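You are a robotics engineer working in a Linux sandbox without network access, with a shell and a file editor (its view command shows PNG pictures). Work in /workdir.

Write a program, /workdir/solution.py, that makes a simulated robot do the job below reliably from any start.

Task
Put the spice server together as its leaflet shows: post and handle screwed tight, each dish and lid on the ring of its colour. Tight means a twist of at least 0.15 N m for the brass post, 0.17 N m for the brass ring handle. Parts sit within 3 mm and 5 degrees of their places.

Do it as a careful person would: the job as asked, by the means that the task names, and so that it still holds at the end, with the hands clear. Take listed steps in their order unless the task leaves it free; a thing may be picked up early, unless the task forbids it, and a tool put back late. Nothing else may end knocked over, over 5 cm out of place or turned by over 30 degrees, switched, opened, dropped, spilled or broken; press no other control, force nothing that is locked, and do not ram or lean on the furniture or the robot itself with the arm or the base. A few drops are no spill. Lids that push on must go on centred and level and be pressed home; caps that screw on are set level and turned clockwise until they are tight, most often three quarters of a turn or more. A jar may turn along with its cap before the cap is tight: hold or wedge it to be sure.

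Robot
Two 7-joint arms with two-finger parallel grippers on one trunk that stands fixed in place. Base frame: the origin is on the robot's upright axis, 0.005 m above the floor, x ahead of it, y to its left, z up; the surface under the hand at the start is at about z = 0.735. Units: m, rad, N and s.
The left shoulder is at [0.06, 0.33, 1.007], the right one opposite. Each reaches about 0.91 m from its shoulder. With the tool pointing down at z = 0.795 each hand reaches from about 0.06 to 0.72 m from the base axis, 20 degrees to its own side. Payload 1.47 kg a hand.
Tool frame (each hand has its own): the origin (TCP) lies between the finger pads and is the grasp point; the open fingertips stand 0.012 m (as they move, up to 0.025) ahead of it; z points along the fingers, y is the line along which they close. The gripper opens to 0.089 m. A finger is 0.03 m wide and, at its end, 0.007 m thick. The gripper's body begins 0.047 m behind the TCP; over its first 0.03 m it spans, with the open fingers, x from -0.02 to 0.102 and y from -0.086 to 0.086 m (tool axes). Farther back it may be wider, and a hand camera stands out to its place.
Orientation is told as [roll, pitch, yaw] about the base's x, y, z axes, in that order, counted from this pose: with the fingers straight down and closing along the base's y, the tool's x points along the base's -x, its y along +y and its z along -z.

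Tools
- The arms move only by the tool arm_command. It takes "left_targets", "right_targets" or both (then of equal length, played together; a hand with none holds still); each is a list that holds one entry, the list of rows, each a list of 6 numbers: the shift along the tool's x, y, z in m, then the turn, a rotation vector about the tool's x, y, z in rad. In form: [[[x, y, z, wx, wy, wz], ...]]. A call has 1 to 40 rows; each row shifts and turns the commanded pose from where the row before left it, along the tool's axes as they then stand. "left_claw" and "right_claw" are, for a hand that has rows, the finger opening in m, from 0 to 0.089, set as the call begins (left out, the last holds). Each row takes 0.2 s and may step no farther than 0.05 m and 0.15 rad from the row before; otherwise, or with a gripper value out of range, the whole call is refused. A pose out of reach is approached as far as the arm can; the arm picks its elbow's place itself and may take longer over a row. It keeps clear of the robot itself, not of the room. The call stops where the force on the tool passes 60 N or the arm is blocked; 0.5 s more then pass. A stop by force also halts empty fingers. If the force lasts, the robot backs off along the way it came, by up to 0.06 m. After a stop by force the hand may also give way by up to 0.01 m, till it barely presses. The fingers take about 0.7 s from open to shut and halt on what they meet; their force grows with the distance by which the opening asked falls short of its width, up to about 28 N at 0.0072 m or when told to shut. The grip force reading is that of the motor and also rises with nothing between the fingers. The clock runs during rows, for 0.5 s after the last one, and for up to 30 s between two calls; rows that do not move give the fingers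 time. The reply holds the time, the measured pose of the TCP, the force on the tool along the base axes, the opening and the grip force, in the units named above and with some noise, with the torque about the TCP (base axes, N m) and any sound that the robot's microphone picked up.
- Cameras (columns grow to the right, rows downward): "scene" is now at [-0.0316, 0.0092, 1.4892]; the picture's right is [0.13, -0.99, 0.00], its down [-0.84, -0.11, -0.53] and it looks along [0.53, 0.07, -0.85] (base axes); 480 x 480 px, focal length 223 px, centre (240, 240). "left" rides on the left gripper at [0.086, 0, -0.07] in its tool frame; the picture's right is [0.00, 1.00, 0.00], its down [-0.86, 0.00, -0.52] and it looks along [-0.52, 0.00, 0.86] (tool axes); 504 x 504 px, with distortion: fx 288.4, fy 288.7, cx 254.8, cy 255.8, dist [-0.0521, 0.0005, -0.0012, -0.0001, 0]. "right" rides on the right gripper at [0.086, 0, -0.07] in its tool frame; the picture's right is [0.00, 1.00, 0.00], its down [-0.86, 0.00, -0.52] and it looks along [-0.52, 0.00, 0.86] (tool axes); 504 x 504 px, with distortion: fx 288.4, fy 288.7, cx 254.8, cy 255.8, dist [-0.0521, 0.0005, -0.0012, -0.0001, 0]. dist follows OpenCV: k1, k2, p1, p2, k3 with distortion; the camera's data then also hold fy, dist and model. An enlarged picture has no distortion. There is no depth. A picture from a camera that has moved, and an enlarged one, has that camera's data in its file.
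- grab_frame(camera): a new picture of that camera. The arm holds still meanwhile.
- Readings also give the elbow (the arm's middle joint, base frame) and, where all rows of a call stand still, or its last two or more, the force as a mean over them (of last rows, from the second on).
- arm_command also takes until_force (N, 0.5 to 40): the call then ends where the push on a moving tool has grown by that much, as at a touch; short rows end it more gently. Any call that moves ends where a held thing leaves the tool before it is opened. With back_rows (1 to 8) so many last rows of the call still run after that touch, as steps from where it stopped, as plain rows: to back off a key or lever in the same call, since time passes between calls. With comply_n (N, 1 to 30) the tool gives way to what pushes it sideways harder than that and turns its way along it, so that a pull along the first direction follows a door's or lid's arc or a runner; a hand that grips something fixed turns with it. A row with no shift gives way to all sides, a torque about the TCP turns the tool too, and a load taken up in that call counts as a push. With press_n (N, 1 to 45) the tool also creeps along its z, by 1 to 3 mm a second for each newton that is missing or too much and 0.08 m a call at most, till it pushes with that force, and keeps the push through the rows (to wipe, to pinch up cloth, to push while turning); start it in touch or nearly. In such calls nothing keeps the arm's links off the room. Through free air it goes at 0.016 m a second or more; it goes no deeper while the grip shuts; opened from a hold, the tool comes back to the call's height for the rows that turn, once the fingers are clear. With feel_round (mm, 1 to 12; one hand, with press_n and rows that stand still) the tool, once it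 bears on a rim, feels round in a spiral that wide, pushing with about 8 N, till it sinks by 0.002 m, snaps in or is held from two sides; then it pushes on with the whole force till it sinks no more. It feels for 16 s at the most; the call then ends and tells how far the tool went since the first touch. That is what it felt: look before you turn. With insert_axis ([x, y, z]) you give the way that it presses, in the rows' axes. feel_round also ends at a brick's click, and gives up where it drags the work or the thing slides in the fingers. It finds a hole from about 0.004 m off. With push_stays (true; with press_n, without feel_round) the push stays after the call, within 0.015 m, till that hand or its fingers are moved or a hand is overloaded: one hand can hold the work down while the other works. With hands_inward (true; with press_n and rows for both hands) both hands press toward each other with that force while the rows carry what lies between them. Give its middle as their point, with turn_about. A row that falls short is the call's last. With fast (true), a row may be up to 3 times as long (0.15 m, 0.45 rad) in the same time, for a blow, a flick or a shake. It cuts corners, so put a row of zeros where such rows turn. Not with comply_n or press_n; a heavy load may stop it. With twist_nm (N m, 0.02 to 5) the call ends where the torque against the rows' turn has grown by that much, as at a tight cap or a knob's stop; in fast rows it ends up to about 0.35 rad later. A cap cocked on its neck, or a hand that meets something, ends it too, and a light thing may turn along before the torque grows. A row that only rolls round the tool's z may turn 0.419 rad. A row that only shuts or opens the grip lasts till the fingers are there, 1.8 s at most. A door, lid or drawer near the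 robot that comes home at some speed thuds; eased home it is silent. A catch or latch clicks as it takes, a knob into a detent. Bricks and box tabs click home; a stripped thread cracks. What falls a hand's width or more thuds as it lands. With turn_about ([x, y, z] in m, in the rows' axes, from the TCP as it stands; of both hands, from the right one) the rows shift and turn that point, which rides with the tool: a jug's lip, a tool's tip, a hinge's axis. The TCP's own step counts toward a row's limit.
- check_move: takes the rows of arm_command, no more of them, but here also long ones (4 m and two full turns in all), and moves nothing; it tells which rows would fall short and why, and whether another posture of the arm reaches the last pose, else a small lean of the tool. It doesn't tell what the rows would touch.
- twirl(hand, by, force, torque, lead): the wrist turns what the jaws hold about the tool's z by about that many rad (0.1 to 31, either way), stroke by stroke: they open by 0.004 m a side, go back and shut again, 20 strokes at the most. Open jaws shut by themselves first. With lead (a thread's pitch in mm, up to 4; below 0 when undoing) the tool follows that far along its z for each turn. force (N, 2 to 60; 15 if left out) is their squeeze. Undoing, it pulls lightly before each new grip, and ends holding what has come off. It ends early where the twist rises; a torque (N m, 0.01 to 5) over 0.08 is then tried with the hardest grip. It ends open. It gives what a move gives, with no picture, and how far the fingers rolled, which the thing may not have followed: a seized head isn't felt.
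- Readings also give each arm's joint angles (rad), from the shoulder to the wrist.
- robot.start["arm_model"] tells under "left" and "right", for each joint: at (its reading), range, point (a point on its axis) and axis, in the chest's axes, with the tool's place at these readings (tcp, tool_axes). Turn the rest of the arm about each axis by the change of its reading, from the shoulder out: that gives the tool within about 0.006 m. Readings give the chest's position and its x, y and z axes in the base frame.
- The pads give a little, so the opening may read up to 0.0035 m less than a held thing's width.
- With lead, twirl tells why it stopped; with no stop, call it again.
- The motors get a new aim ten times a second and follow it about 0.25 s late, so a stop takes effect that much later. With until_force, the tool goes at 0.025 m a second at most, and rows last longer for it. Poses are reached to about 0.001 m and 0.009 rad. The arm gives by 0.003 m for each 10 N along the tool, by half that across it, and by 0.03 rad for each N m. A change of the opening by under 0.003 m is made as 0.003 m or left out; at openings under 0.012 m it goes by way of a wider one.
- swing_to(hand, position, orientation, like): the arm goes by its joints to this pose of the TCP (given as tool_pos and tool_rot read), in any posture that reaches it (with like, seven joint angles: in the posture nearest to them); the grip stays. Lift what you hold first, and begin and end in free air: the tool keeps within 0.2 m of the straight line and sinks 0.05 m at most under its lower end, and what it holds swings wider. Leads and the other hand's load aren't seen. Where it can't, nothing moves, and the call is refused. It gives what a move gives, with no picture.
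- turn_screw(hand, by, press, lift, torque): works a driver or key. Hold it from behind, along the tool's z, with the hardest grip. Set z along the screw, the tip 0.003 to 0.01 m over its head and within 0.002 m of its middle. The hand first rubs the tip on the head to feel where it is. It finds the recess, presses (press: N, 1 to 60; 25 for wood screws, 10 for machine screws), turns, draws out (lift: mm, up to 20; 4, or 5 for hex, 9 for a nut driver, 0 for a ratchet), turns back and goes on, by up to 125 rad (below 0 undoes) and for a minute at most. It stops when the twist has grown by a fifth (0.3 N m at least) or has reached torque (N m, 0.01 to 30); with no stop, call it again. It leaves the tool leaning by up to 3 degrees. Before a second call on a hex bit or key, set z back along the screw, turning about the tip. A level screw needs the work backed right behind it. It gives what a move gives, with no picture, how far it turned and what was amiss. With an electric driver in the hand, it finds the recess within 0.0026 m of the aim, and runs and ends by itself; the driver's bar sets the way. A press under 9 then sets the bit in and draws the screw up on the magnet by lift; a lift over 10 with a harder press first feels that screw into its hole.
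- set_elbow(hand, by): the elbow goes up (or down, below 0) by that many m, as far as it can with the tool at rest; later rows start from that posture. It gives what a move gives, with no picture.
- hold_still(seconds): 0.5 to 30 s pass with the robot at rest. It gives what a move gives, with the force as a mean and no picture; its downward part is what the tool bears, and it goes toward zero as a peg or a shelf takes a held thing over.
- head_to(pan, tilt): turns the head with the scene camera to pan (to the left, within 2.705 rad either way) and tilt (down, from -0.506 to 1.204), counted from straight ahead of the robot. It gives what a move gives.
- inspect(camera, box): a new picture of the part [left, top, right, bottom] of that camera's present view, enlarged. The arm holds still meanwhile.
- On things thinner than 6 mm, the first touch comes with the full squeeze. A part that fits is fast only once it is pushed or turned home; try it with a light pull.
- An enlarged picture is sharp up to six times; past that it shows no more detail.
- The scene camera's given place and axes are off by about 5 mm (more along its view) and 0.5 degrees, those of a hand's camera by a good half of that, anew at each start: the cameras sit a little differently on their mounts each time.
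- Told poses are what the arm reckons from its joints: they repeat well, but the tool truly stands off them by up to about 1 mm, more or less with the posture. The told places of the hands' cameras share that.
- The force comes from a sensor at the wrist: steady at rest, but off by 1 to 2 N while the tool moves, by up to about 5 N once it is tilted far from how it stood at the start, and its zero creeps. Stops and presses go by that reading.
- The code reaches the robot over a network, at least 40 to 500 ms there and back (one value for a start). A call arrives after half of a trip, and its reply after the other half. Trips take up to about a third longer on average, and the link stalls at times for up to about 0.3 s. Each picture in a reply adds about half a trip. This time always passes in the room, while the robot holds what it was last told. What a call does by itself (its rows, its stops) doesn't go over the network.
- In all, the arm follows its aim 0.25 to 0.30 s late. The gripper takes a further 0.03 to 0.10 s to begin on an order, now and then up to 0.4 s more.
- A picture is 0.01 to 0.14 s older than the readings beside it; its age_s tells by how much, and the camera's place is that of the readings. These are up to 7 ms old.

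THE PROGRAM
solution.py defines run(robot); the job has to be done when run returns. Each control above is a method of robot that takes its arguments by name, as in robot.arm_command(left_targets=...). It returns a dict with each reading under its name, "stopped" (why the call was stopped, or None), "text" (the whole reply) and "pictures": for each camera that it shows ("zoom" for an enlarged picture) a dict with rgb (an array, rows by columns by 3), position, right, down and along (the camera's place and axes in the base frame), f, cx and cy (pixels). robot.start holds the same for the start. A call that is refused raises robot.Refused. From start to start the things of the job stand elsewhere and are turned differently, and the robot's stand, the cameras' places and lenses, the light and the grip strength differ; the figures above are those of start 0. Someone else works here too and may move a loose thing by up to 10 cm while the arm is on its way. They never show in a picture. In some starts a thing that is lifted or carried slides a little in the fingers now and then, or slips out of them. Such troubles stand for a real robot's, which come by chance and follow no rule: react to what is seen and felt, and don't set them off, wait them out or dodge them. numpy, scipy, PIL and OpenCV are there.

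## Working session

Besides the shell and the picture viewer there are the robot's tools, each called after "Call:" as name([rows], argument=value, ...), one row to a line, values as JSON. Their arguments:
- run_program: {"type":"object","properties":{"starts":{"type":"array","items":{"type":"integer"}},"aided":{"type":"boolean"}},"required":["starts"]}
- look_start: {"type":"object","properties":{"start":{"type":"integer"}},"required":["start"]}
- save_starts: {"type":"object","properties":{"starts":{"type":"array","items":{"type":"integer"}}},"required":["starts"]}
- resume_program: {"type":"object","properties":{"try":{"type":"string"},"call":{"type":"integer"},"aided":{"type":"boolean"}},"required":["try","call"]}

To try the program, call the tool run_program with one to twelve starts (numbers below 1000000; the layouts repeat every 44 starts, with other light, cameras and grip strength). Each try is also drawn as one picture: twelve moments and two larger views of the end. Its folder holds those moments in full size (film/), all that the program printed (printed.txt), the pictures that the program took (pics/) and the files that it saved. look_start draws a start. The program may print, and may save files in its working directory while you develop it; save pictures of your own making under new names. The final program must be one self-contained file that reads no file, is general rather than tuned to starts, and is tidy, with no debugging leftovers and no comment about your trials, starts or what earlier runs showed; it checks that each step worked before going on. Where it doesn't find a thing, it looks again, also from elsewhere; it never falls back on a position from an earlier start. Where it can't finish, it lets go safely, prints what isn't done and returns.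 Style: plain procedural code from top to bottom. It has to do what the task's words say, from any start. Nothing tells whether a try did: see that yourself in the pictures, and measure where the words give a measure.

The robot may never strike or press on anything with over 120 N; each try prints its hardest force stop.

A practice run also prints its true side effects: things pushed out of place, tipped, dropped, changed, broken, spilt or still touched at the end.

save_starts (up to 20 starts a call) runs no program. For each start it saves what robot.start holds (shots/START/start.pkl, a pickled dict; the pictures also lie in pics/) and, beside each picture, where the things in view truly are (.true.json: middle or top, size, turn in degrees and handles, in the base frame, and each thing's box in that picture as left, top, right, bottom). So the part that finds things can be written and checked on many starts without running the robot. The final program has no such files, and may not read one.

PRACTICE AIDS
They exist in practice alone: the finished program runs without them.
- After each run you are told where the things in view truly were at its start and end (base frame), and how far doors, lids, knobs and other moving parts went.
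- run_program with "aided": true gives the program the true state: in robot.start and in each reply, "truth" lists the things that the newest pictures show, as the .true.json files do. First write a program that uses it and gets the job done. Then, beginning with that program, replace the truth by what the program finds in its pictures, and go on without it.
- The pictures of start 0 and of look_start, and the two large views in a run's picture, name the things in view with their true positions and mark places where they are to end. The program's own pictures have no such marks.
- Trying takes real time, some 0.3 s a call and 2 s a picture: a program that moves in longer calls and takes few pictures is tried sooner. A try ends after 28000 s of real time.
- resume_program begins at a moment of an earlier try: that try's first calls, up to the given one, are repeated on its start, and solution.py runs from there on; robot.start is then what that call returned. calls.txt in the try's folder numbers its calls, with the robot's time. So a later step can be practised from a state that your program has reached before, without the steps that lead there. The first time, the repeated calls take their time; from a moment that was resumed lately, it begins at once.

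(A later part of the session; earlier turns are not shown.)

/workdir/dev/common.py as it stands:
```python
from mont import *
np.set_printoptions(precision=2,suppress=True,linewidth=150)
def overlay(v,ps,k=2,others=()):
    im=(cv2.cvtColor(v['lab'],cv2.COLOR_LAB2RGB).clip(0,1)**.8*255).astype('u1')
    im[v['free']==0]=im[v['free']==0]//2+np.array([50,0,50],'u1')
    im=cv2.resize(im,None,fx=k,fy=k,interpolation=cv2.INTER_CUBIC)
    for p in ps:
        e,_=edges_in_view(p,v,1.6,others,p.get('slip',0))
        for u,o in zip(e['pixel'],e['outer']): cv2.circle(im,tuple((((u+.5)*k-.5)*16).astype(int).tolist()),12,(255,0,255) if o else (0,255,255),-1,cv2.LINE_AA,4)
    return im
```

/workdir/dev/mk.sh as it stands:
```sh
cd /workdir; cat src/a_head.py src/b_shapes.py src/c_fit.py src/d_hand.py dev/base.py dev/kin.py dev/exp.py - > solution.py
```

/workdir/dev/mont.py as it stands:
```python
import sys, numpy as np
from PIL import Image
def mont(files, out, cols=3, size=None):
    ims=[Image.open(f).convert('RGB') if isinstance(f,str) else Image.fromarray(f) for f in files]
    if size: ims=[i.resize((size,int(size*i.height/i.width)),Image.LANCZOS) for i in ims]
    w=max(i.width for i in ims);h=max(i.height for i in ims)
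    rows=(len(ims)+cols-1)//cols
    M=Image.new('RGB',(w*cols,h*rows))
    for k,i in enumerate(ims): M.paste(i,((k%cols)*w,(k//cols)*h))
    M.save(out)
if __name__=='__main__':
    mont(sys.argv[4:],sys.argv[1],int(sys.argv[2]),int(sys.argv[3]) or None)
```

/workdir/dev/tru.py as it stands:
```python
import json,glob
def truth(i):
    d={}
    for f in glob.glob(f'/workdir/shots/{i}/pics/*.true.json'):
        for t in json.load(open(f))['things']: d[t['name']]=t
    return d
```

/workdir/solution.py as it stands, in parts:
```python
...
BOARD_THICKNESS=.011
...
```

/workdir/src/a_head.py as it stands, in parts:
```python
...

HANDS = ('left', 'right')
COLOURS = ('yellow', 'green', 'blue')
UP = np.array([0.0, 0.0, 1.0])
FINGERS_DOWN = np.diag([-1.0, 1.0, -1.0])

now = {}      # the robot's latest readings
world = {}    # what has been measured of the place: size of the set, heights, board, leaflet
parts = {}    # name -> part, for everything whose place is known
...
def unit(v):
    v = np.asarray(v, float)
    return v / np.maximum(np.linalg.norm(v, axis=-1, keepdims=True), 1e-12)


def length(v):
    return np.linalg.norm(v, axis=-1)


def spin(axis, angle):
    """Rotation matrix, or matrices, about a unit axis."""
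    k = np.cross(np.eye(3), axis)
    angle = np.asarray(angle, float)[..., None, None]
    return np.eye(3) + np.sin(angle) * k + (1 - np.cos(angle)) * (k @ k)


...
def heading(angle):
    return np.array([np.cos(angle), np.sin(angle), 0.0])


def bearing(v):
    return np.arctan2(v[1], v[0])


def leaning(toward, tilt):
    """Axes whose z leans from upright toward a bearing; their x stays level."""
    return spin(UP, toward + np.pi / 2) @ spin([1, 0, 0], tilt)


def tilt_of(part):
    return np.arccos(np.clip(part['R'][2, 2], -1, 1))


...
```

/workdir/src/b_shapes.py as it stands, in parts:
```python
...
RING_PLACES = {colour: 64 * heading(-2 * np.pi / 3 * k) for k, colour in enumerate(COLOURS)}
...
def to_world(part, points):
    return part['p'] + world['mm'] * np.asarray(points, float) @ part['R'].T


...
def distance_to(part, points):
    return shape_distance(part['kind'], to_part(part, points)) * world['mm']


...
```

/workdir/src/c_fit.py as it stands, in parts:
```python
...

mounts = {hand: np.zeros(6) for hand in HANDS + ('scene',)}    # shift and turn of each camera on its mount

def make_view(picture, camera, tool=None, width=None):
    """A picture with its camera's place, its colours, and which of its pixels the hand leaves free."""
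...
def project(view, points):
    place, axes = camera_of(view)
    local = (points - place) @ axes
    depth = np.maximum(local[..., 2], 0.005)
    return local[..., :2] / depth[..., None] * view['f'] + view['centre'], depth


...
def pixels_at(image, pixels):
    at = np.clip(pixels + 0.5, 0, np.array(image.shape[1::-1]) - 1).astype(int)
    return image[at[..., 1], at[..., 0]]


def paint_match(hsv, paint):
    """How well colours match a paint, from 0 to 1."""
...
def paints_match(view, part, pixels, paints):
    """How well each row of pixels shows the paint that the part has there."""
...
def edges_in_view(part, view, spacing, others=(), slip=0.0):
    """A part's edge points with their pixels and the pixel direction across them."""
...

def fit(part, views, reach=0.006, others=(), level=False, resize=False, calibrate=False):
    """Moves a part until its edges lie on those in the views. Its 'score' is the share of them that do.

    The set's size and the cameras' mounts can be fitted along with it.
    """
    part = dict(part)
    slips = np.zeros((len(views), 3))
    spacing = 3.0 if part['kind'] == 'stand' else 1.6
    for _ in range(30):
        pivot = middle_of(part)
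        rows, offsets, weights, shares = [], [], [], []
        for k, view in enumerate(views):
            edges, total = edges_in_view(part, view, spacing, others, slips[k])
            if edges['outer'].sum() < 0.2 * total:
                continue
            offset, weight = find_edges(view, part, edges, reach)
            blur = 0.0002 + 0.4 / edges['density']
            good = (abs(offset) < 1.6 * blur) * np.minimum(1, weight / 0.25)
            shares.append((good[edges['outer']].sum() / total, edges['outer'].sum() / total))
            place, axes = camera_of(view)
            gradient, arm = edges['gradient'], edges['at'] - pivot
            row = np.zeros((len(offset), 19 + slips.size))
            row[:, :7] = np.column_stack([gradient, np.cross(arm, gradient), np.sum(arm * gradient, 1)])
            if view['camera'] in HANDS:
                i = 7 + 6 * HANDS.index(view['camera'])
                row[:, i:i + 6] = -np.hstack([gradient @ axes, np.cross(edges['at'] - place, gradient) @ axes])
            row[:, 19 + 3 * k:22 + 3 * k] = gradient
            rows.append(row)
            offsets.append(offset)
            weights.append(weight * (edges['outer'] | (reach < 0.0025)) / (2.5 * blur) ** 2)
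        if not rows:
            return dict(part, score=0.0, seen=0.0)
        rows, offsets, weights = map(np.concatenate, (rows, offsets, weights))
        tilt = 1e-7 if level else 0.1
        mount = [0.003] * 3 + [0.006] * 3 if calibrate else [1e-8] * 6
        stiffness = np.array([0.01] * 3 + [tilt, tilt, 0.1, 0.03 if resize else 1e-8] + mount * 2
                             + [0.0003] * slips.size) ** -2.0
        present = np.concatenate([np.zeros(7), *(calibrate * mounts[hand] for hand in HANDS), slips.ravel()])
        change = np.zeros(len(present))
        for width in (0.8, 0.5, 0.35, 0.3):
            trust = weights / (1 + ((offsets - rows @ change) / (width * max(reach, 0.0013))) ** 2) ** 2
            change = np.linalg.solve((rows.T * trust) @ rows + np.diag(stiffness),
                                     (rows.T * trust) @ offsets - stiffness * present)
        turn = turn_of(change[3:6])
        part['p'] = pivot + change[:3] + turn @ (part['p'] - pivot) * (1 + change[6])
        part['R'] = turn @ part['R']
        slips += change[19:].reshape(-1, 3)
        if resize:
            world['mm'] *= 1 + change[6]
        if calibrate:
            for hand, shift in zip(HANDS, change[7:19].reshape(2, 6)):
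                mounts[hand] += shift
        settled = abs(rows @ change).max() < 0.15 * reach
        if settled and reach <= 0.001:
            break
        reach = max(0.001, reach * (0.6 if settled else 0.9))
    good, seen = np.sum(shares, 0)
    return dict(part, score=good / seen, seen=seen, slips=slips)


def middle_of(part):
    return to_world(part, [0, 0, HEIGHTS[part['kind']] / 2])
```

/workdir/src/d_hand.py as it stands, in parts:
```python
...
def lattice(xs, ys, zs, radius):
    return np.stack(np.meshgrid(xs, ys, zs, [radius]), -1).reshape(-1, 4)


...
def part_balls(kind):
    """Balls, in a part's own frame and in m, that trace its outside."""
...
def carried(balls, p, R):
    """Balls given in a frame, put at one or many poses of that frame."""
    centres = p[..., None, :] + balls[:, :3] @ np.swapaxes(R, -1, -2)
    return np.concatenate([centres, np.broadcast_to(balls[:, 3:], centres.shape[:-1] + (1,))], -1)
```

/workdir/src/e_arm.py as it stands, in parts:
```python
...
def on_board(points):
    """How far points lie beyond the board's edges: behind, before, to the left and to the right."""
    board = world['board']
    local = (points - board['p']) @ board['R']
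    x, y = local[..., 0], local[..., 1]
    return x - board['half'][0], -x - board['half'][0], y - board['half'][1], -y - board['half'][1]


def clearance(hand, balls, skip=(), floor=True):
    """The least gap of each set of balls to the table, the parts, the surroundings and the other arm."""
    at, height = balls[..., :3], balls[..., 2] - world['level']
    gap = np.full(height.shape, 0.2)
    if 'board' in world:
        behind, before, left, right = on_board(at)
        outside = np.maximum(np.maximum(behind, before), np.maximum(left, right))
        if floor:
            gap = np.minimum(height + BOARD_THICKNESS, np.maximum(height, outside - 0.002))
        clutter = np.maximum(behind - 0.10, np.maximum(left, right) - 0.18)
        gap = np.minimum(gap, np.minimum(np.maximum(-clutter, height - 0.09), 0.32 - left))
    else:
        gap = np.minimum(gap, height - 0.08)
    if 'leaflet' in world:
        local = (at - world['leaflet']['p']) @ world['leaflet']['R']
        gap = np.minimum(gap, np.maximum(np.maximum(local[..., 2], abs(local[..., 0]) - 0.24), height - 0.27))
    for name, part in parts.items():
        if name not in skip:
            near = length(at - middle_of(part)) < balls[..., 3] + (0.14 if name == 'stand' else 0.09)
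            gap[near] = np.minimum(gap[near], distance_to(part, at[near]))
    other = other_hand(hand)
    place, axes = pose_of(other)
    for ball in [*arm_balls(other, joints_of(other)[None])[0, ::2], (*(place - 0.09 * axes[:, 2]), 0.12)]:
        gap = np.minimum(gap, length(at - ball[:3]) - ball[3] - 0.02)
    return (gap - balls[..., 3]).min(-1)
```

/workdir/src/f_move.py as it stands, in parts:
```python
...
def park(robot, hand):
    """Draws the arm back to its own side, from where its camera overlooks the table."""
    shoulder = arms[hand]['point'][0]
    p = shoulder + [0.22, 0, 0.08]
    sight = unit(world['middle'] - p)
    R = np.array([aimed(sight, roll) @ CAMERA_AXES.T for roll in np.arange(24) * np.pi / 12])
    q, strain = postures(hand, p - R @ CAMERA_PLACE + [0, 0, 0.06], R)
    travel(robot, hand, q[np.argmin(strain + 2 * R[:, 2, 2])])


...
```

View /tmp/m.png

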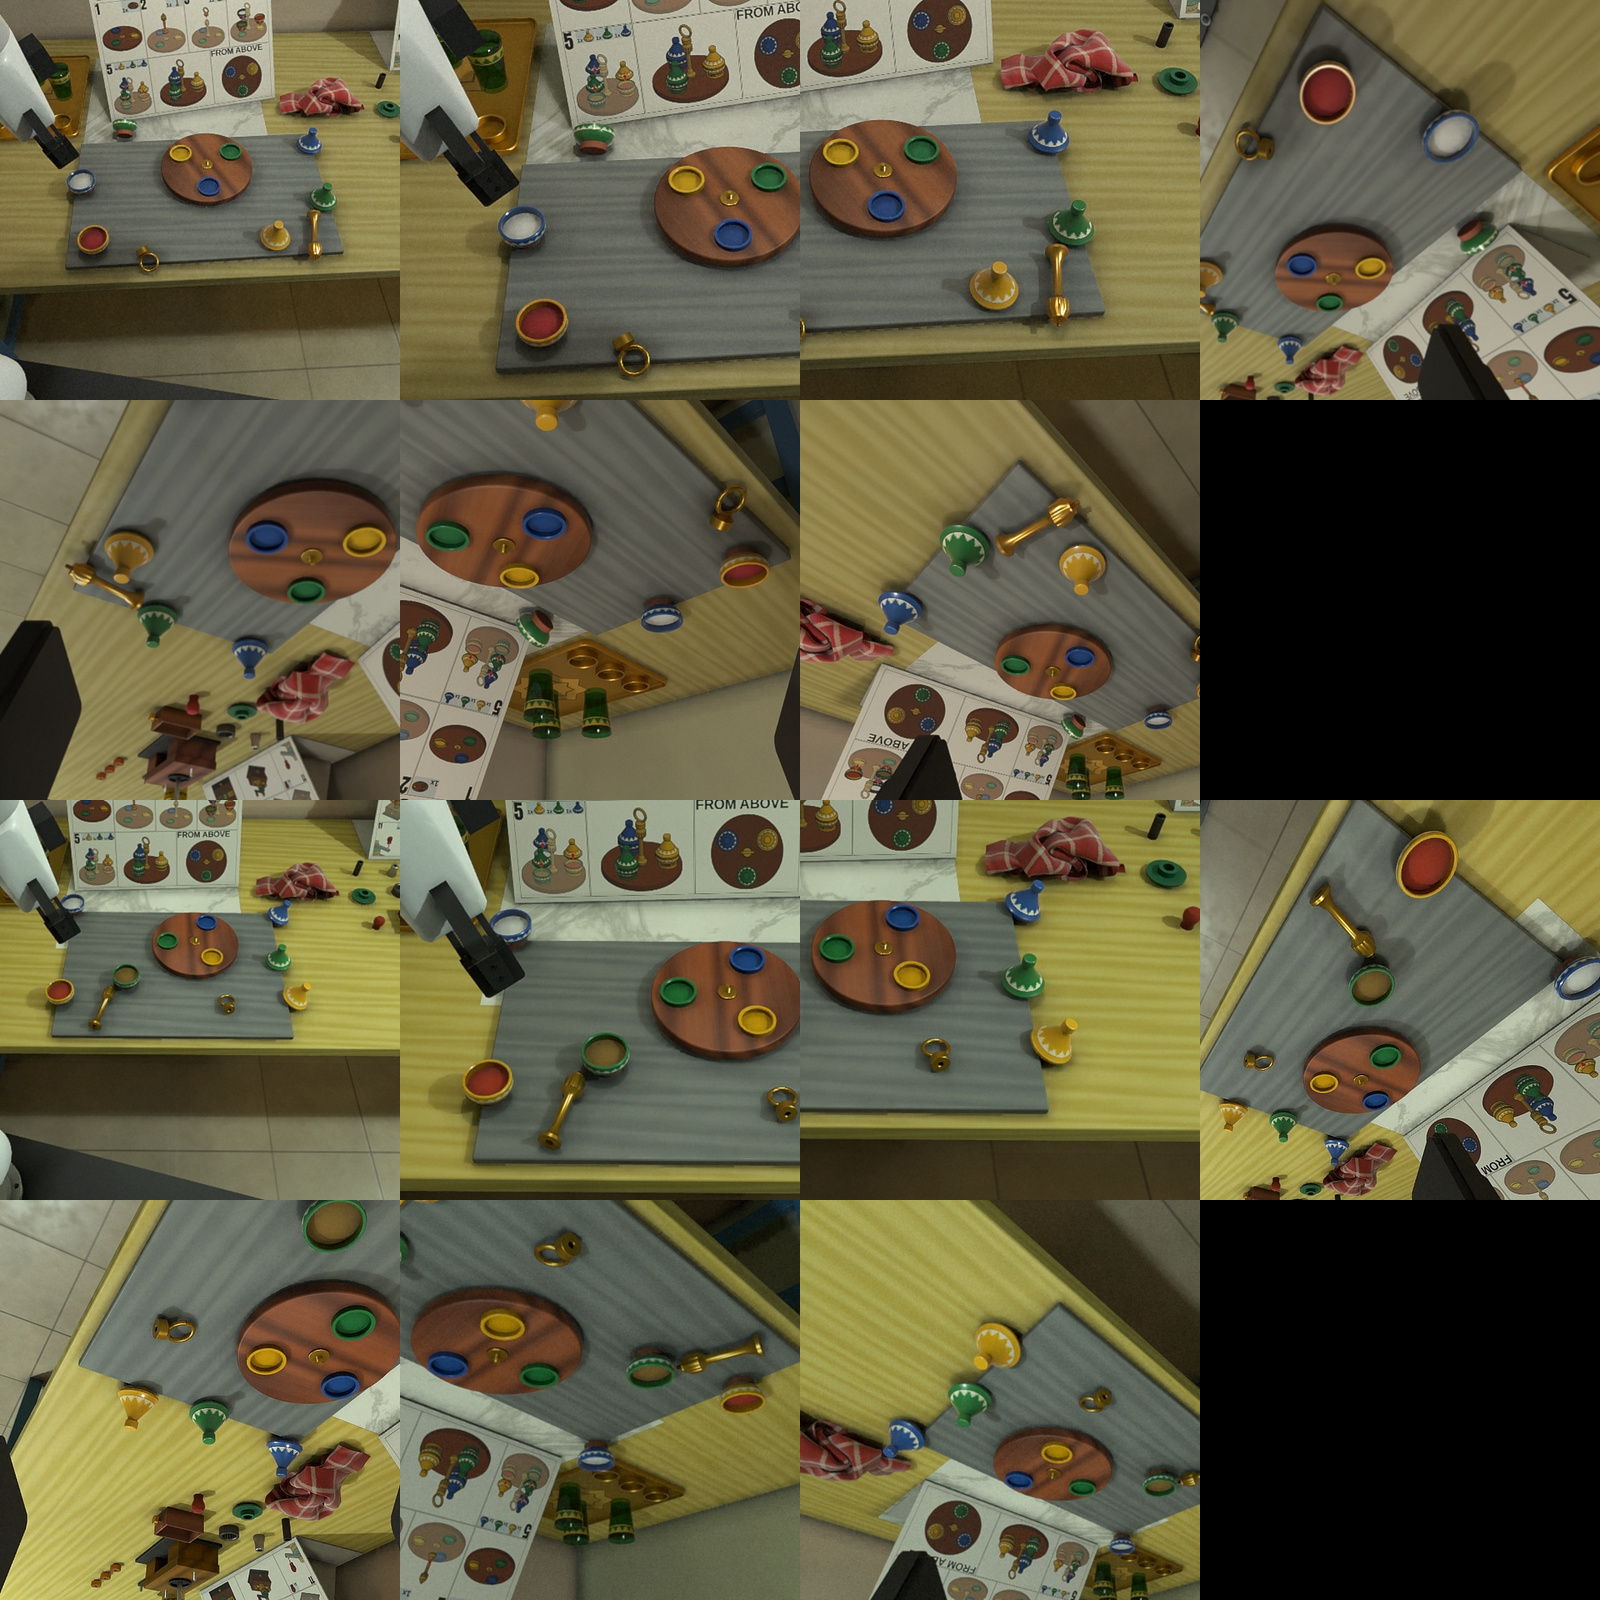

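```bash
cd /workdir && python3 - <<'E'
import re
p='src/a_head.py'; s=open(p).read()
s=s.replace("HANDS = ('left', 'right')\n","HANDS = ('left', 'right')\nCAMERAS = HANDS + ('scene',)\n")
s=s.replace("FINGERS_DOWN = np.diag([-1.0, 1.0, -1.0])\n","FINGERS_DOWN = np.diag([-1.0, 1.0, -1.0])\nTABLE_MIDDLE = np.array([0.54, 0.08, 0.75])    # where the cameras begin to look\nBOARD_THICKNESS = 0.0115\n")
open(p,'w').write(s)
p='src/c_fit.py'; s=open(p).read()
s=s.replace("mounts = {hand: np.zeros(6) for hand in HANDS + ('scene',)}","mounts = {camera: np.zeros(6) for camera in CAMERAS}")
s=s.replace("""            row = np.zeros((len(offset), 19 + slips.size))""","""            row = np.zeros((len(offset), 25 + slips.size))""")
s=s.replace("""            if view['camera'] in HANDS:
                i = 7 + 6 * HANDS.index(view['camera'])
                row[:, i:i + 6] = -np.hstack([gradient @ axes, np.cross(edges['at'] - place, gradient) @ axes])
            row[:, 19 + 3 * k:22 + 3 * k] = gradient
""","""            i = 7 + 6 * CAMERAS.index(view['camera'])
            row[:, i:i + 6] = -np.hstack([gradient @ axes, np.cross(edges['at'] - place, gradient) @ axes])
            row[:, 25 + 3 * k:28 + 3 * k] = gradient
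""")
s=s.replace("""    slips = np.zeros((len(views), 3))
""","""    slips = np.zeros((len(views), 3))    # each view's own error, which grows with its distance
    slack = [0.0003 + 0.003 * length(view['told'] - part['p']) ** 2 for view in views for _ in range(3)]
""")
s=s.replace("""        mount = [0.003] * 3 + [0.006] * 3 if calibrate else [1e-8] * 6
        stiffness = np.array([0.01] * 3 + [tilt, tilt, 0.1, 0.03 if resize else 1e-8] + mount * 2
                             + [0.0003] * slips.size) ** -2.0
        present = np.concatenate([np.zeros(7), *(calibrate * mounts[hand] for hand in HANDS), slips.ravel()])
""","""        mount = [0.003, 0.003, 0.005] + [0.006] * 3 if calibrate else [1e-8] * 6
        stiffness = np.array([0.01] * 3 + [tilt, tilt, 0.1, 0.03 if calibrate else 1e-8] + mount * 3 + slack) ** -2.0
        present = np.concatenate([np.zeros(7), *(calibrate * mounts[camera] for camera in CAMERAS), slips.ravel()])
""")
s=s.replace("""        if resize:
            world['mm'] *= 1 + change[6]
        if calibrate:
            for hand, shift in zip(HANDS, change[7:19].reshape(2, 6)):
                mounts[hand] += shift
""","""        if calibrate:
            world['mm'] *= 1 + change[6]
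            for camera, shift in zip(CAMERAS, change[7:25].reshape(3, 6)):
                mounts[camera] += shift
""")
s=s.replace("slips += change[19:]","slips += change[25:]").replace("level=False, resize=False, calibrate=False","level=False, calibrate=False")
open(p,'w').write(s)
p='src/f_move.py'; s=open(p).read()
s=s.replace("p = shoulder + [0.22, 0, 0.08]","p = shoulder + [0.2, 0.06 * np.sign(shoulder[1]), 0.08]").replace("world['middle']","TABLE_MIDDLE")
open(p,'w').write(s)
E
cat > src/g_find.py <<'E'
# ---------------------------------------------------------------- finding the stand, the board and the leaflet

def table_grid(height, cell):
    """Points that cover the table at a height."""
    return np.stack(np.meshgrid(np.arange(0.15, 0.95, cell), np.arange(-0.5, 0.65, cell), [height],
                                indexing='ij'), -1)[:, :, 0]


def seen_at(views, images, points):
    """The mean of what the views' images show at points in the room."""
    total, count = 0, 0
    for view, image in zip(views, images):
        pixels = project(view, points)[0]
        free = pixels_at(view['free'], pixels)
        total, count = total + (pixels_at(image, pixels).T * free.T).T, count + free
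    return (total.T / np.maximum(count, 1).T).T


def guess_stand(views):
    """Where a cedar disc with a ring of each colour shows best."""
    cell = 0.004
    grid = table_grid(world['level'] + 0.022, cell)
    shown = {paint: seen_at(views, [paint_match(view['hsv'], paint) for view in views], grid)
             for paint in COLOURS + ('cedar',)}
    wood = ndimage.gaussian_filter(shown['cedar'], 0.045 / cell)
    rings = {colour: ndimage.gaussian_filter(shown[colour], 0.012 / cell) for colour in COLOURS}
    yaws = np.arange(60) * np.pi / 30
    scores = np.array([(wood + 0.1) * np.prod([
        0.1 + ndimage.shift(rings[colour], -(spin(UP, yaw) @ place)[:2] * world['mm'] / cell, order=0)
        for colour, place in RING_PLACES.items()], 0) for yaw in yaws])
    k, i, j = np.unravel_index(np.argmax(scores), scores.shape)
    return dict(kind='stand', p=grid[i, j] - 0.022 * UP, R=spin(UP, yaws[k]))


E
cat > dev/lib.py <<'E'
import sys,glob,pickle,time
sys.path.insert(0,'/workdir/dev')
exec(''.join(open(f).read() for f in sorted(glob.glob('/workdir/src/[a-z]_*.py'))))
exec(open('/workdir/dev/common.py').read())
from tru import truth
def unview(e):
    return make_view(dict(e[0],rgb=cv2.imdecode(e[0]['rgb'],1)),*e[1:4])
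def reset():
    world.clear(); parts.clear(); world.update(level=.75,mm=.001)
    for m in mounts.values(): m[:]=0
NAMES={'stand':'round cedar stand','post':'brass post','handle':'brass ring handle','yellow dish':'yellow paprika dish','green dish':'green cumin dish','blue dish':'blue salt dish','board':'grey wooden board',**{c+' lid':f'small {c} cone lid' for c in COLOURS}}
E
cat > dev/t1.py <<'E'
exec(open('/workdir/dev/lib.py').read())
for s in (7,37,42,15):
    reset()
    V=[unview(e) for e in pickle.load(open(f'runs/014_start{s}/log.pkl','rb'))]
    t=time.time()
    W=[V[0],V[3],V[6]]
    g=guess_stand(W); t1=time.time()
    f=fit(g,W,.015,level=True,calibrate=True)
    T=truth(s)[NAMES['stand']]
    print(s,g['p'],1e3*(middle_of(f)-T['centre']),np.degrees(bearing(f['R'][:,0])),T['yaw'],world['mm']*200,T['size'][0],f['score'],f['seen'],t1-t,time.time()-t1)
    print({k:v*1e3 for k,v in mounts.items()})
E
python3 dev/t1.py
```

```text
7 [0.61 0.08 0.75] [-2.86 -1.14 -0.96] 71.33490646850822 41.0 0.19746852685014446 0.199 0.7353572497530815 3.0 0.13147878646850586 0.25091123580932617
{'left': array([-0.03, -0.81,  4.49,  1.63, -0.15, -0.62]), 'right': array([ 0.89,  0.51, -1.13, -3.11,  1.6 , -0.36]), 'scene': array([ 0.02, -0.98, -1.68,  4.69,  0.29,  0.07])}
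37 [0.66 0.12 0.75] [1.82 1.94 3.29] -132.94692429060913 -163.0 0.19405553196853542 0.194 0.7316409763876665 3.0 0.12219882011413574 0.2545030117034912
{'left': array([ 1.25,  0.88,  0.97, -0.12,  1.56, -0.86]), 'right': array([ 0.83,  0.08, -0.69, -0.94,  1.93, -0.34]), 'scene': array([ 0.34,  1.02, -0.03, -3.64,  1.57,  0.27])}
42 [0.47 0.15 0.75] [-5.16 -1.51  4.85] -50.70781385697422 -81.0 0.2027894040564725 0.205 0.7255098928903748 3.0 0.12280082702636719 0.25550246238708496
{'left': array([-0.78, -1.57,  2.29,  3.08, -0.62, -0.93]), 'right': array([-0.42,  1.17, -0.18, -3.97, -2.4 , -0.15]), 'scene': array([ 0.19, -0.51, -1.46,  2.45,  1.25,  0.03])}
15 [0.53 0.12 0.75] [-2.42 -0.63  2.26] 122.54987361990794 93.0 0.20155949514137397 0.203 0.7395678056752305 3.0 0.12407350540161133 0.2560875415802002
{'left': array([-0.53, -0.91,  0.7 ,  2.41, -0.47, -0.26]), 'right': array([ 0.19, -0.39, -4.2 , -0.81, -0.1 ,  1.58]), 'scene': array([-0.89, -1.6 ,  2.4 ,  5.44, -2.37, -1.98])}
```

```bash
cd /workdir && cat >> src/g_find.py <<'E'
def best_span(places, votes, cell):
    """The stretch round zero that collects the most votes."""
    edges = np.arange(-0.5, 0.5, cell)
    total = np.cumsum(np.histogram(places, len(edges), (-0.5 - cell, 0.5 - cell), weights=votes)[0])
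    return edges[np.argmin(np.where(edges < 0, total, np.inf))], edges[np.argmax(np.where(edges > 0, total, -np.inf))]


def measure_board(views):
    """The rectangle that has the colour of the surface round the stand."""
    cell, centre = 0.002, parts['stand']['p']
    samples = centre + 0.125 * np.array([heading(a) for a in np.linspace(1.6, 4.7, 60)])
    alike = []
    for view in views:
        lab = cv2.GaussianBlur(view['lab'], (0, 0), 1)
        grey = np.median(pixels_at(lab, project(view, samples)[0]), 0)
        alike.append(np.where(length((lab - grey) / [0.35 * grey[0], 7, 7]) < 1, 1.0, -1.0))
    grid = table_grid(world['level'], cell).reshape(-1, 3)
    grid = grid[(length(grid - centre) > 0.12) & (length(grid - centre) < 0.46)]
    votes = seen_at(views, alike, grid)
    most = -np.inf
    for yaw in np.radians(np.arange(-25, 25, 0.5)):
        x, y, _ = ((grid - centre) @ spin(UP, yaw)).T
        near, far = best_span(x, votes * (abs(y) < 0.18), cell)
        right, left = best_span(y, votes * (x > near) * (x < far), cell)
        near, far = best_span(x, votes * (y > right) * (y < left), cell)
        total = votes[(x > near) & (x < far) & (y > right) & (y < left)].sum()
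        if total > most:
            most, R = total, spin(UP, yaw)
            world['board'] = dict(p=centre + R @ [(near + far) / 2, (right + left) / 2, 0], R=R,
                                  half=np.array([far - near, left - right]) / 2)


def measure_leaflet(views):
    """The leaning plane behind the board on which the cameras agree about what they see."""
    board = world['board']
    patch = lattice(np.linspace(-0.14, 0.14, 57), np.linspace(0.01, 0.13, 25), [0], 0)[:, :3]
    lights = [cv2.GaussianBlur(view['lab'][..., 0], (0, 0), 1.2) for view in views]
    most = -np.inf
    for yaw in bearing(board['R'][:, 0]) + np.radians(np.arange(-14, 15, 1.5)):
        R = leaning(yaw + np.pi, np.radians(70))
        feet = board['p'] + np.outer(np.arange(0.16, 0.36, 0.002), board['R'][:, 0])
        shown = np.array([seen_at([view], [light], feet[:, None] + patch @ R.T) for view, light in zip(views, lights)])
        agreement = length(unit(shown - shown.mean(-1, keepdims=True)).sum(0))
        if agreement.max() > most:
            most = agreement.max()
            world['leaflet'] = dict(p=feet[np.argmax(agreement)], R=R, most=most)


E
cat > dev/t1.py <<'E'
exec(open('/workdir/dev/lib.py').read())
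ims=[]
def draw_env(v,k=1):
    im=overlay(v,list(parts.values()),k)
    b=world['board']; c=b['p']+np.array([[1,1,0],[1,-1,0],[-1,-1,0],[-1,1,0]])*[*b['half'],0]@b['R'].T
    cv2.polylines(im,[np.round(project(v,c)[0]*k).astype('i4')],True,(0,255,0),1)
    l=world['leaflet']; c=l['p']+np.array([[-.21,0,0],[.21,0,0],[.21,.27,0],[-.21,.27,0]])@l['R'].T
    cv2.polylines(im,[np.round(project(v,c)[0]*k).astype('i4')],True,(255,0,0),1)
    return im
for s in (7,37,42,15):
    reset()
    V=[unview(e) for e in pickle.load(open(f'runs/014_start{s}/log.pkl','rb'))]
    W=[V[0],V[3],V[6]]
    parts['stand']=fit(guess_stand(W),W,.015,level=True,calibrate=True); world['level']=parts['stand']['p'][2]
    t=time.time()
    measure_board(W); t1=time.time(); measure_leaflet(W)
    T=truth(s)[NAMES['board']]; b=world['board']
    print(s,1e3*(b['p']-T['centre']),b['half']*2e3,T['size'],np.degrees(bearing(b['R'][:,0])),T['yaw']+90,world['leaflet']['most'],t1-t,time.time()-t1)
    ims+=[draw_env(v) for v in W]
mont(ims,'/tmp/m.png',3,400)
E
python3 dev/t1.py
```

```text
7 [-3.24 -1.46  5.26] [320. 524.] [0.534, 0.323, 0.013] 11.500000000000002 12.0 2.386133233595966 0.504295825958252 0.42031097412109375
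37 [-0.06  1.69  9.8 ] [352. 470.] [0.478, 0.353, 0.012] 13.0 14.0 2.7174369361902766 0.48790502548217773 0.43679213523864746
42 [-4.87 -2.79 10.61] [344. 468.] [0.473, 0.349, 0.013] -1.5000000000000002 -1.0 2.915244793524645 0.4886617660522461 0.42028236389160156
15 [-3.44 -2.64  8.12] [322. 462.] [0.469, 0.326, 0.013] 12.5 13.0 2.6790230287332957 0.51727294921875 0.4298853874206543
```

View /tmp/m.png

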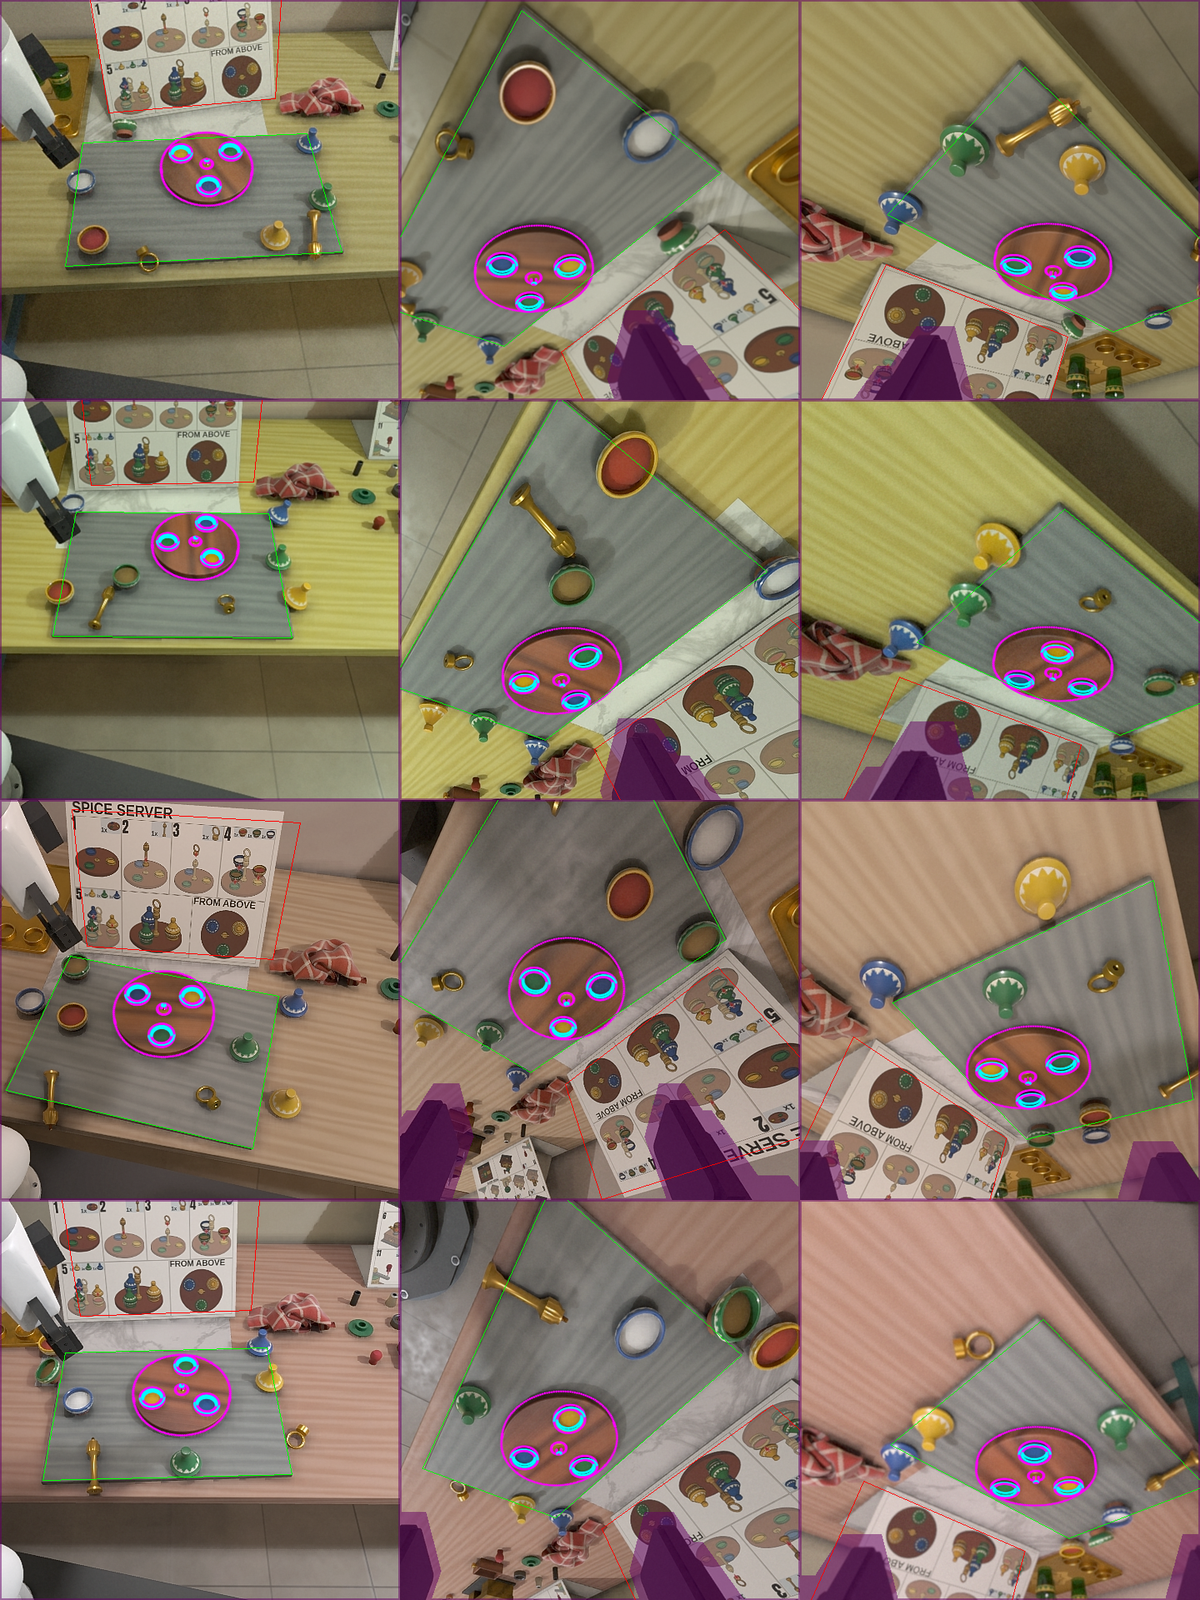

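```bash
cd /workdir && python3 - <<'E'
p='src/g_find.py'; s=open(p).read()
s=s.replace("half=np.array([far - near, left - right]) / 2)","half=np.array([far - near, left - right]) / 2 + 0.002)").replace(", most=most)",")")
open(p,'w').write(s)
p='src/e_arm.py'; s=open(p).read()
s=s.replace("abs(local[..., 0]) - 0.24","abs(local[..., 0]) - 0.28")
open(p,'w').write(s)
E
cat > src/h_search.py <<'E'
# ---------------------------------------------------------------- finding the loose parts

# kind: height in mm of its thickest place, and the tilts in degrees at which it can come to rest
RESTS = {'post': (83, (90, 83, 97, 0)), 'handle': (12, (104, 88, 118, 0)),
         'dish': (22, (0, 25, 64, 95, 180)), 'lid': (18, (0, 20, 115))}


def new_part(name, p, R):
    colour, _, kind = name.rpartition(' ')
    return dict(kind=kind, colour=colour, p=p, R=R)


def others_of(name, part, within=0.12):
    """The known parts that are near enough to hide some of this one."""
    return [other for key, other in parts.items() if key != name and distance_to(other, middle_of(part)) < within]


def best_views(views, point):
    """For each camera the views that hold a point best."""
    chosen = {}
    for view in views:
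        pixel, depth = project(view, point)
        border = min(*pixel, *(view['free'].shape[::-1] - pixel)) * depth / view['f']
        key = tuple(np.round(view['told'], 2))
        if min(border, 0.1) > chosen.get(key, (0.01,))[0]:
            chosen[key] = min(border, 0.1), view
    return [view for _, view in chosen.values()]


def unlike_table(view):
    """How much each pixel differs from the table top's colour, from 0 to 1."""
    board = world['board']
    beside = lattice(np.linspace(-1, 0.6, 20), [-1.5, -1.35, -1.2, 1.2, 1.35, 1.5], [0], 0)[:, :3]
    pixels = project(view, board['p'] + beside * [*board['half'], 0] @ board['R'].T)[0]
    samples = pixels_at(view['hsv'], pixels)[pixels_at(view['free'], pixels) > 0]
    if len(samples) < 15:
        return 1.0
    hue, saturation, _ = np.median(samples, 0)
    return np.clip(np.hypot((view['hsv'][..., 0] - hue) / 4, (view['hsv'][..., 1] - saturation) / 0.1) - 1, 0, 1)


def paint_spots(views, paint):
    """Places on the table where several views show a paint, the clearest first."""
    grid = np.stack([table_grid(world['level'] + rise, 0.004) for rise in np.arange(-0.004, 0.07, 0.008)], 2)
    shown = seen_at(views, [paint_match(view['hsv'], paint) * unlike_table(view) for view in views], grid)
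    shown = ndimage.gaussian_filter(shown ** 3, (2, 2, 0.7), mode='nearest')
    peaks = (shown == ndimage.maximum_filter(shown, (9, 9, 9))) & (shown > 0.03)
    spots = grid[peaks][np.argsort(-shown[peaks])]
    behind, before, left, right = on_board(spots)
    local = (spots - world['leaflet']['p']) @ world['leaflet']['R']
    in_front = (local[:, 2] > 0.012) | (abs(local[:, 0]) > 0.25)
    return spots[in_front & (np.maximum(behind, before) < 0.16) & (np.maximum(left, right) < 0.2)]


def likeness(part, views, shifts):
    """For each shift of a part, how well its outline divides its paint from other colours."""
    total = np.zeros(len(shifts))
    for view in views:
        edges, count = edges_in_view(part, view, 4.5)
        edges = {key: value[edges['outer']] for key, value in edges.items()}
        moved = project(view, middle_of(part) + shifts)[0] - project(view, middle_of(part))[0]
        step = 0.002 * edges['normal'] * edges['density'][:, None]
        inner, outer = ((edges['pixel'] + side * step)[:, None] + moved for side in (-1, 1))
        contrast = length(pixels_at(view['lab'], inner) - pixels_at(view['lab'], outer))
        inside, outside = (paints_match(view, part, pixels, edges['paint']) for pixels in (inner, outer))
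        total += np.sum(np.minimum(contrast / 15, 1) * inside * (1 - 0.6 * outside), 0) / count
    return total / max(len(views), 1)


def guesses(name, views, spot, tilt):
    """The likeliest poses of a part that rests at a tilt with its thickest place near a spot."""
    on_stand = length((spot - parts['stand']['p'])[:2]) < 0.125
    rises = np.arange(0, 0.05, 0.005) if on_stand else np.linspace(-BOARD_THICKNESS, 0, 3)
    shifts = lattice(*[np.linspace(-0.021, 0.021, 15)] * 2, rises, 0)[:, :3]
    found = []
    count = 1 if tilt in (0, 180) else {'post': 72, 'handle': 24}.get(name, 12)
    for toward in np.arange(count) * 2 * np.pi / count:
        part = new_part(name, np.zeros(3), leaning(toward, np.radians(tilt)))
        part['p'] = spot - to_world(part, RESTS[part['kind']][0] * UP)
        part['p'][2] += world['level'] - lowest_point(part)
        scores = likeness(part, views, shifts)
        found.append(dict(part, p=part['p'] + shifts[np.argmax(scores)], score=scores.max()))
    return [part for part in sorted(found, key=lambda part: -part['score'])[:2] if part['score'] > 0.2]


def lowest_point(part):
    return carried(part_balls(part['kind']), part['p'], part['R'])[:, 2].min()


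def search(name, views, spots, tilts):
    """The best fit of a part at any of the spots that no other part takes up."""
    best = dict(score=0.0)
    free = [spot for spot in spots if all(distance_to(part, spot) > (0.002 if key == 'stand' else 0.012)
                                          for key, part in parts.items())]
    for tilt in tilts:
        for spot in free[:6]:
            near = best_views(views, spot)
            for guess in guesses(name, near, spot, tilt):
                found = fit(guess, near, 0.006, others_of(name, guess))
                print('   ', name, tilt, spot, round(guess['score'], 2), round(found['score'], 2), round(found['seen'], 2))
                if found['seen'] > 1.1 and found['score'] > best['score']:
                    best = found
            if best['score'] > SURE:
                return best
    return best


E
cat > dev/t2.py <<'E'
exec(open('/workdir/dev/lib.py').read())
SURE=.75
ims=[]
for s in (7,37,42,15):
    reset()
    V=[unview(e) for e in pickle.load(open(f'runs/014_start{s}/log.pkl','rb'))]
    W=[V[0],V[3],V[6]]
    parts['stand']=fit(guess_stand(W),V,.015,level=True,calibrate=True); world['level']=parts['stand']['p'][2]
    measure_board(W); measure_leaflet(W)
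    V=V[1:]
    t=time.time()
    spots={p:paint_spots(V,p) for p in COLOURS+('brass',)}
    print(s,'spots',{k:len(v) for k,v in spots.items()},time.time()-t)
    for name in [c+' '+k for k in('lid','dish') for c in COLOURS]+['post','handle']:
        t=time.time()
        kind=name.split()[-1]
        f=search(name,V,spots[name.split()[0] if ' ' in name else 'brass'],RESTS[kind][1])
        T=truth(s).get(NAMES[name])
        if f['score']>.4: parts[name]=f
        print(name,round(f['score'],2),1e3*(middle_of(f)-T['centre']) if T and 'p' in f else None,round(np.degrees(tilt_of(f))) if 'p' in f else None,T and T['tilt'],round(time.time()-t,1))
E
python3 dev/t2.py > /tmp/o.txt; grep -v '^   ' /tmp/o.txt; grep -c '^   ' /tmp/o.txt
```

```text
7 spots {'yellow': 35, 'green': 9, 'blue': 8, 'brass': 33} 0.8158729076385498
yellow lid 0.38 [237.58 504.97 -17.15] 110 0 4.4
green lid 0.56 [-1.63 -1.64  0.8 ] 1 0 5.0
blue lid 0.62 [-194.9   474.27   21.86] 1 0 7.5
yellow dish 0.41 [309.22 157.82  -2.63] 58 0 7.2
green dish 0.76 [-1.18 -1.82 -1.36] 63 64 2.8
blue dish 0.45 [ 192.86 -478.46    5.2 ] 177 0 4.6
post 0.36 [295.01 613.82   2.92] 81 91 20.2
handle 0.4 [  76.52 -235.14    4.87] 90 114 9.6
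37 spots {'yellow': 46, 'green': 14, 'blue': 7, 'brass': 42} 0.8518152236938477
yellow lid 0.79 [2.13 0.89 1.76] 19 19 0.2
green lid 0.63 [-133.54  307.78   20.28] 3 0 6.7
blue lid 0.67 [3.73 1.15 1.64] 19 19 5.3
yellow dish 0.38 [393.69 173.48  19.83] 97 0 7.9
green dish 0.7 [1.72 2.23 3.18] 1 0 8.8
blue dish 0.71 [2.83 3.04 2.42] 0 0 5.4
post 0.87 [0.55 2.61 2.23] 91 91 5.3
handle 0.34 [310.59 487.71  -0.65] 125 104 8.9
42 spots {'yellow': 36, 'green': 4, 'blue': 2, 'brass': 31} 0.8031883239746094
yellow lid 0.57 [275.4  589.74   2.04] 111 0 8.3
green lid 0.64 [-3.58 -1.59  5.68] 1 0 5.3
blue lid 0.56 [-3.3   0.17  3.37] 1 0 5.0
yellow dish 0.5 [186.18 147.32   3.91] 74 0 13.0
green dish 0.63 [-4.48 -2.23  3.61] 1 0 6.3
blue dish 0.45 [  44.85 -214.67   16.93] 27 0 5.8
post 0.87 [-3.05 -0.91  1.63] 99 99 15.6
handle 0.67 [309.19 532.13   0.52] 103 104 18.4
15 spots {'yellow': 15, 'green': 10, 'blue': 5, 'brass': 13} 0.7804145812988281
yellow lid 0.78 [-0.85 -1.02  1.75] 0 0 0.9
green lid 0.79 [-0.52 -0.51  2.3 ] 1 0 0.6
blue lid 0.68 [-242.27  345.41   25.42] 2 0 7.3
yellow dish 0.44 [ 5.6  56.31  5.58] 23 0 14.1
green dish 0.74 [ 0.48 -1.68  0.67] 30 30 14.2
blue dish 0.45 [ 241.11 -349.55    7.84] 178 0 3.7
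post 0.89 [-0.67 -0.08 -0.37] 84 84 13.0
handle 0.63 [-0.72 -1.12  0.45] 102 104 20.5
514
```

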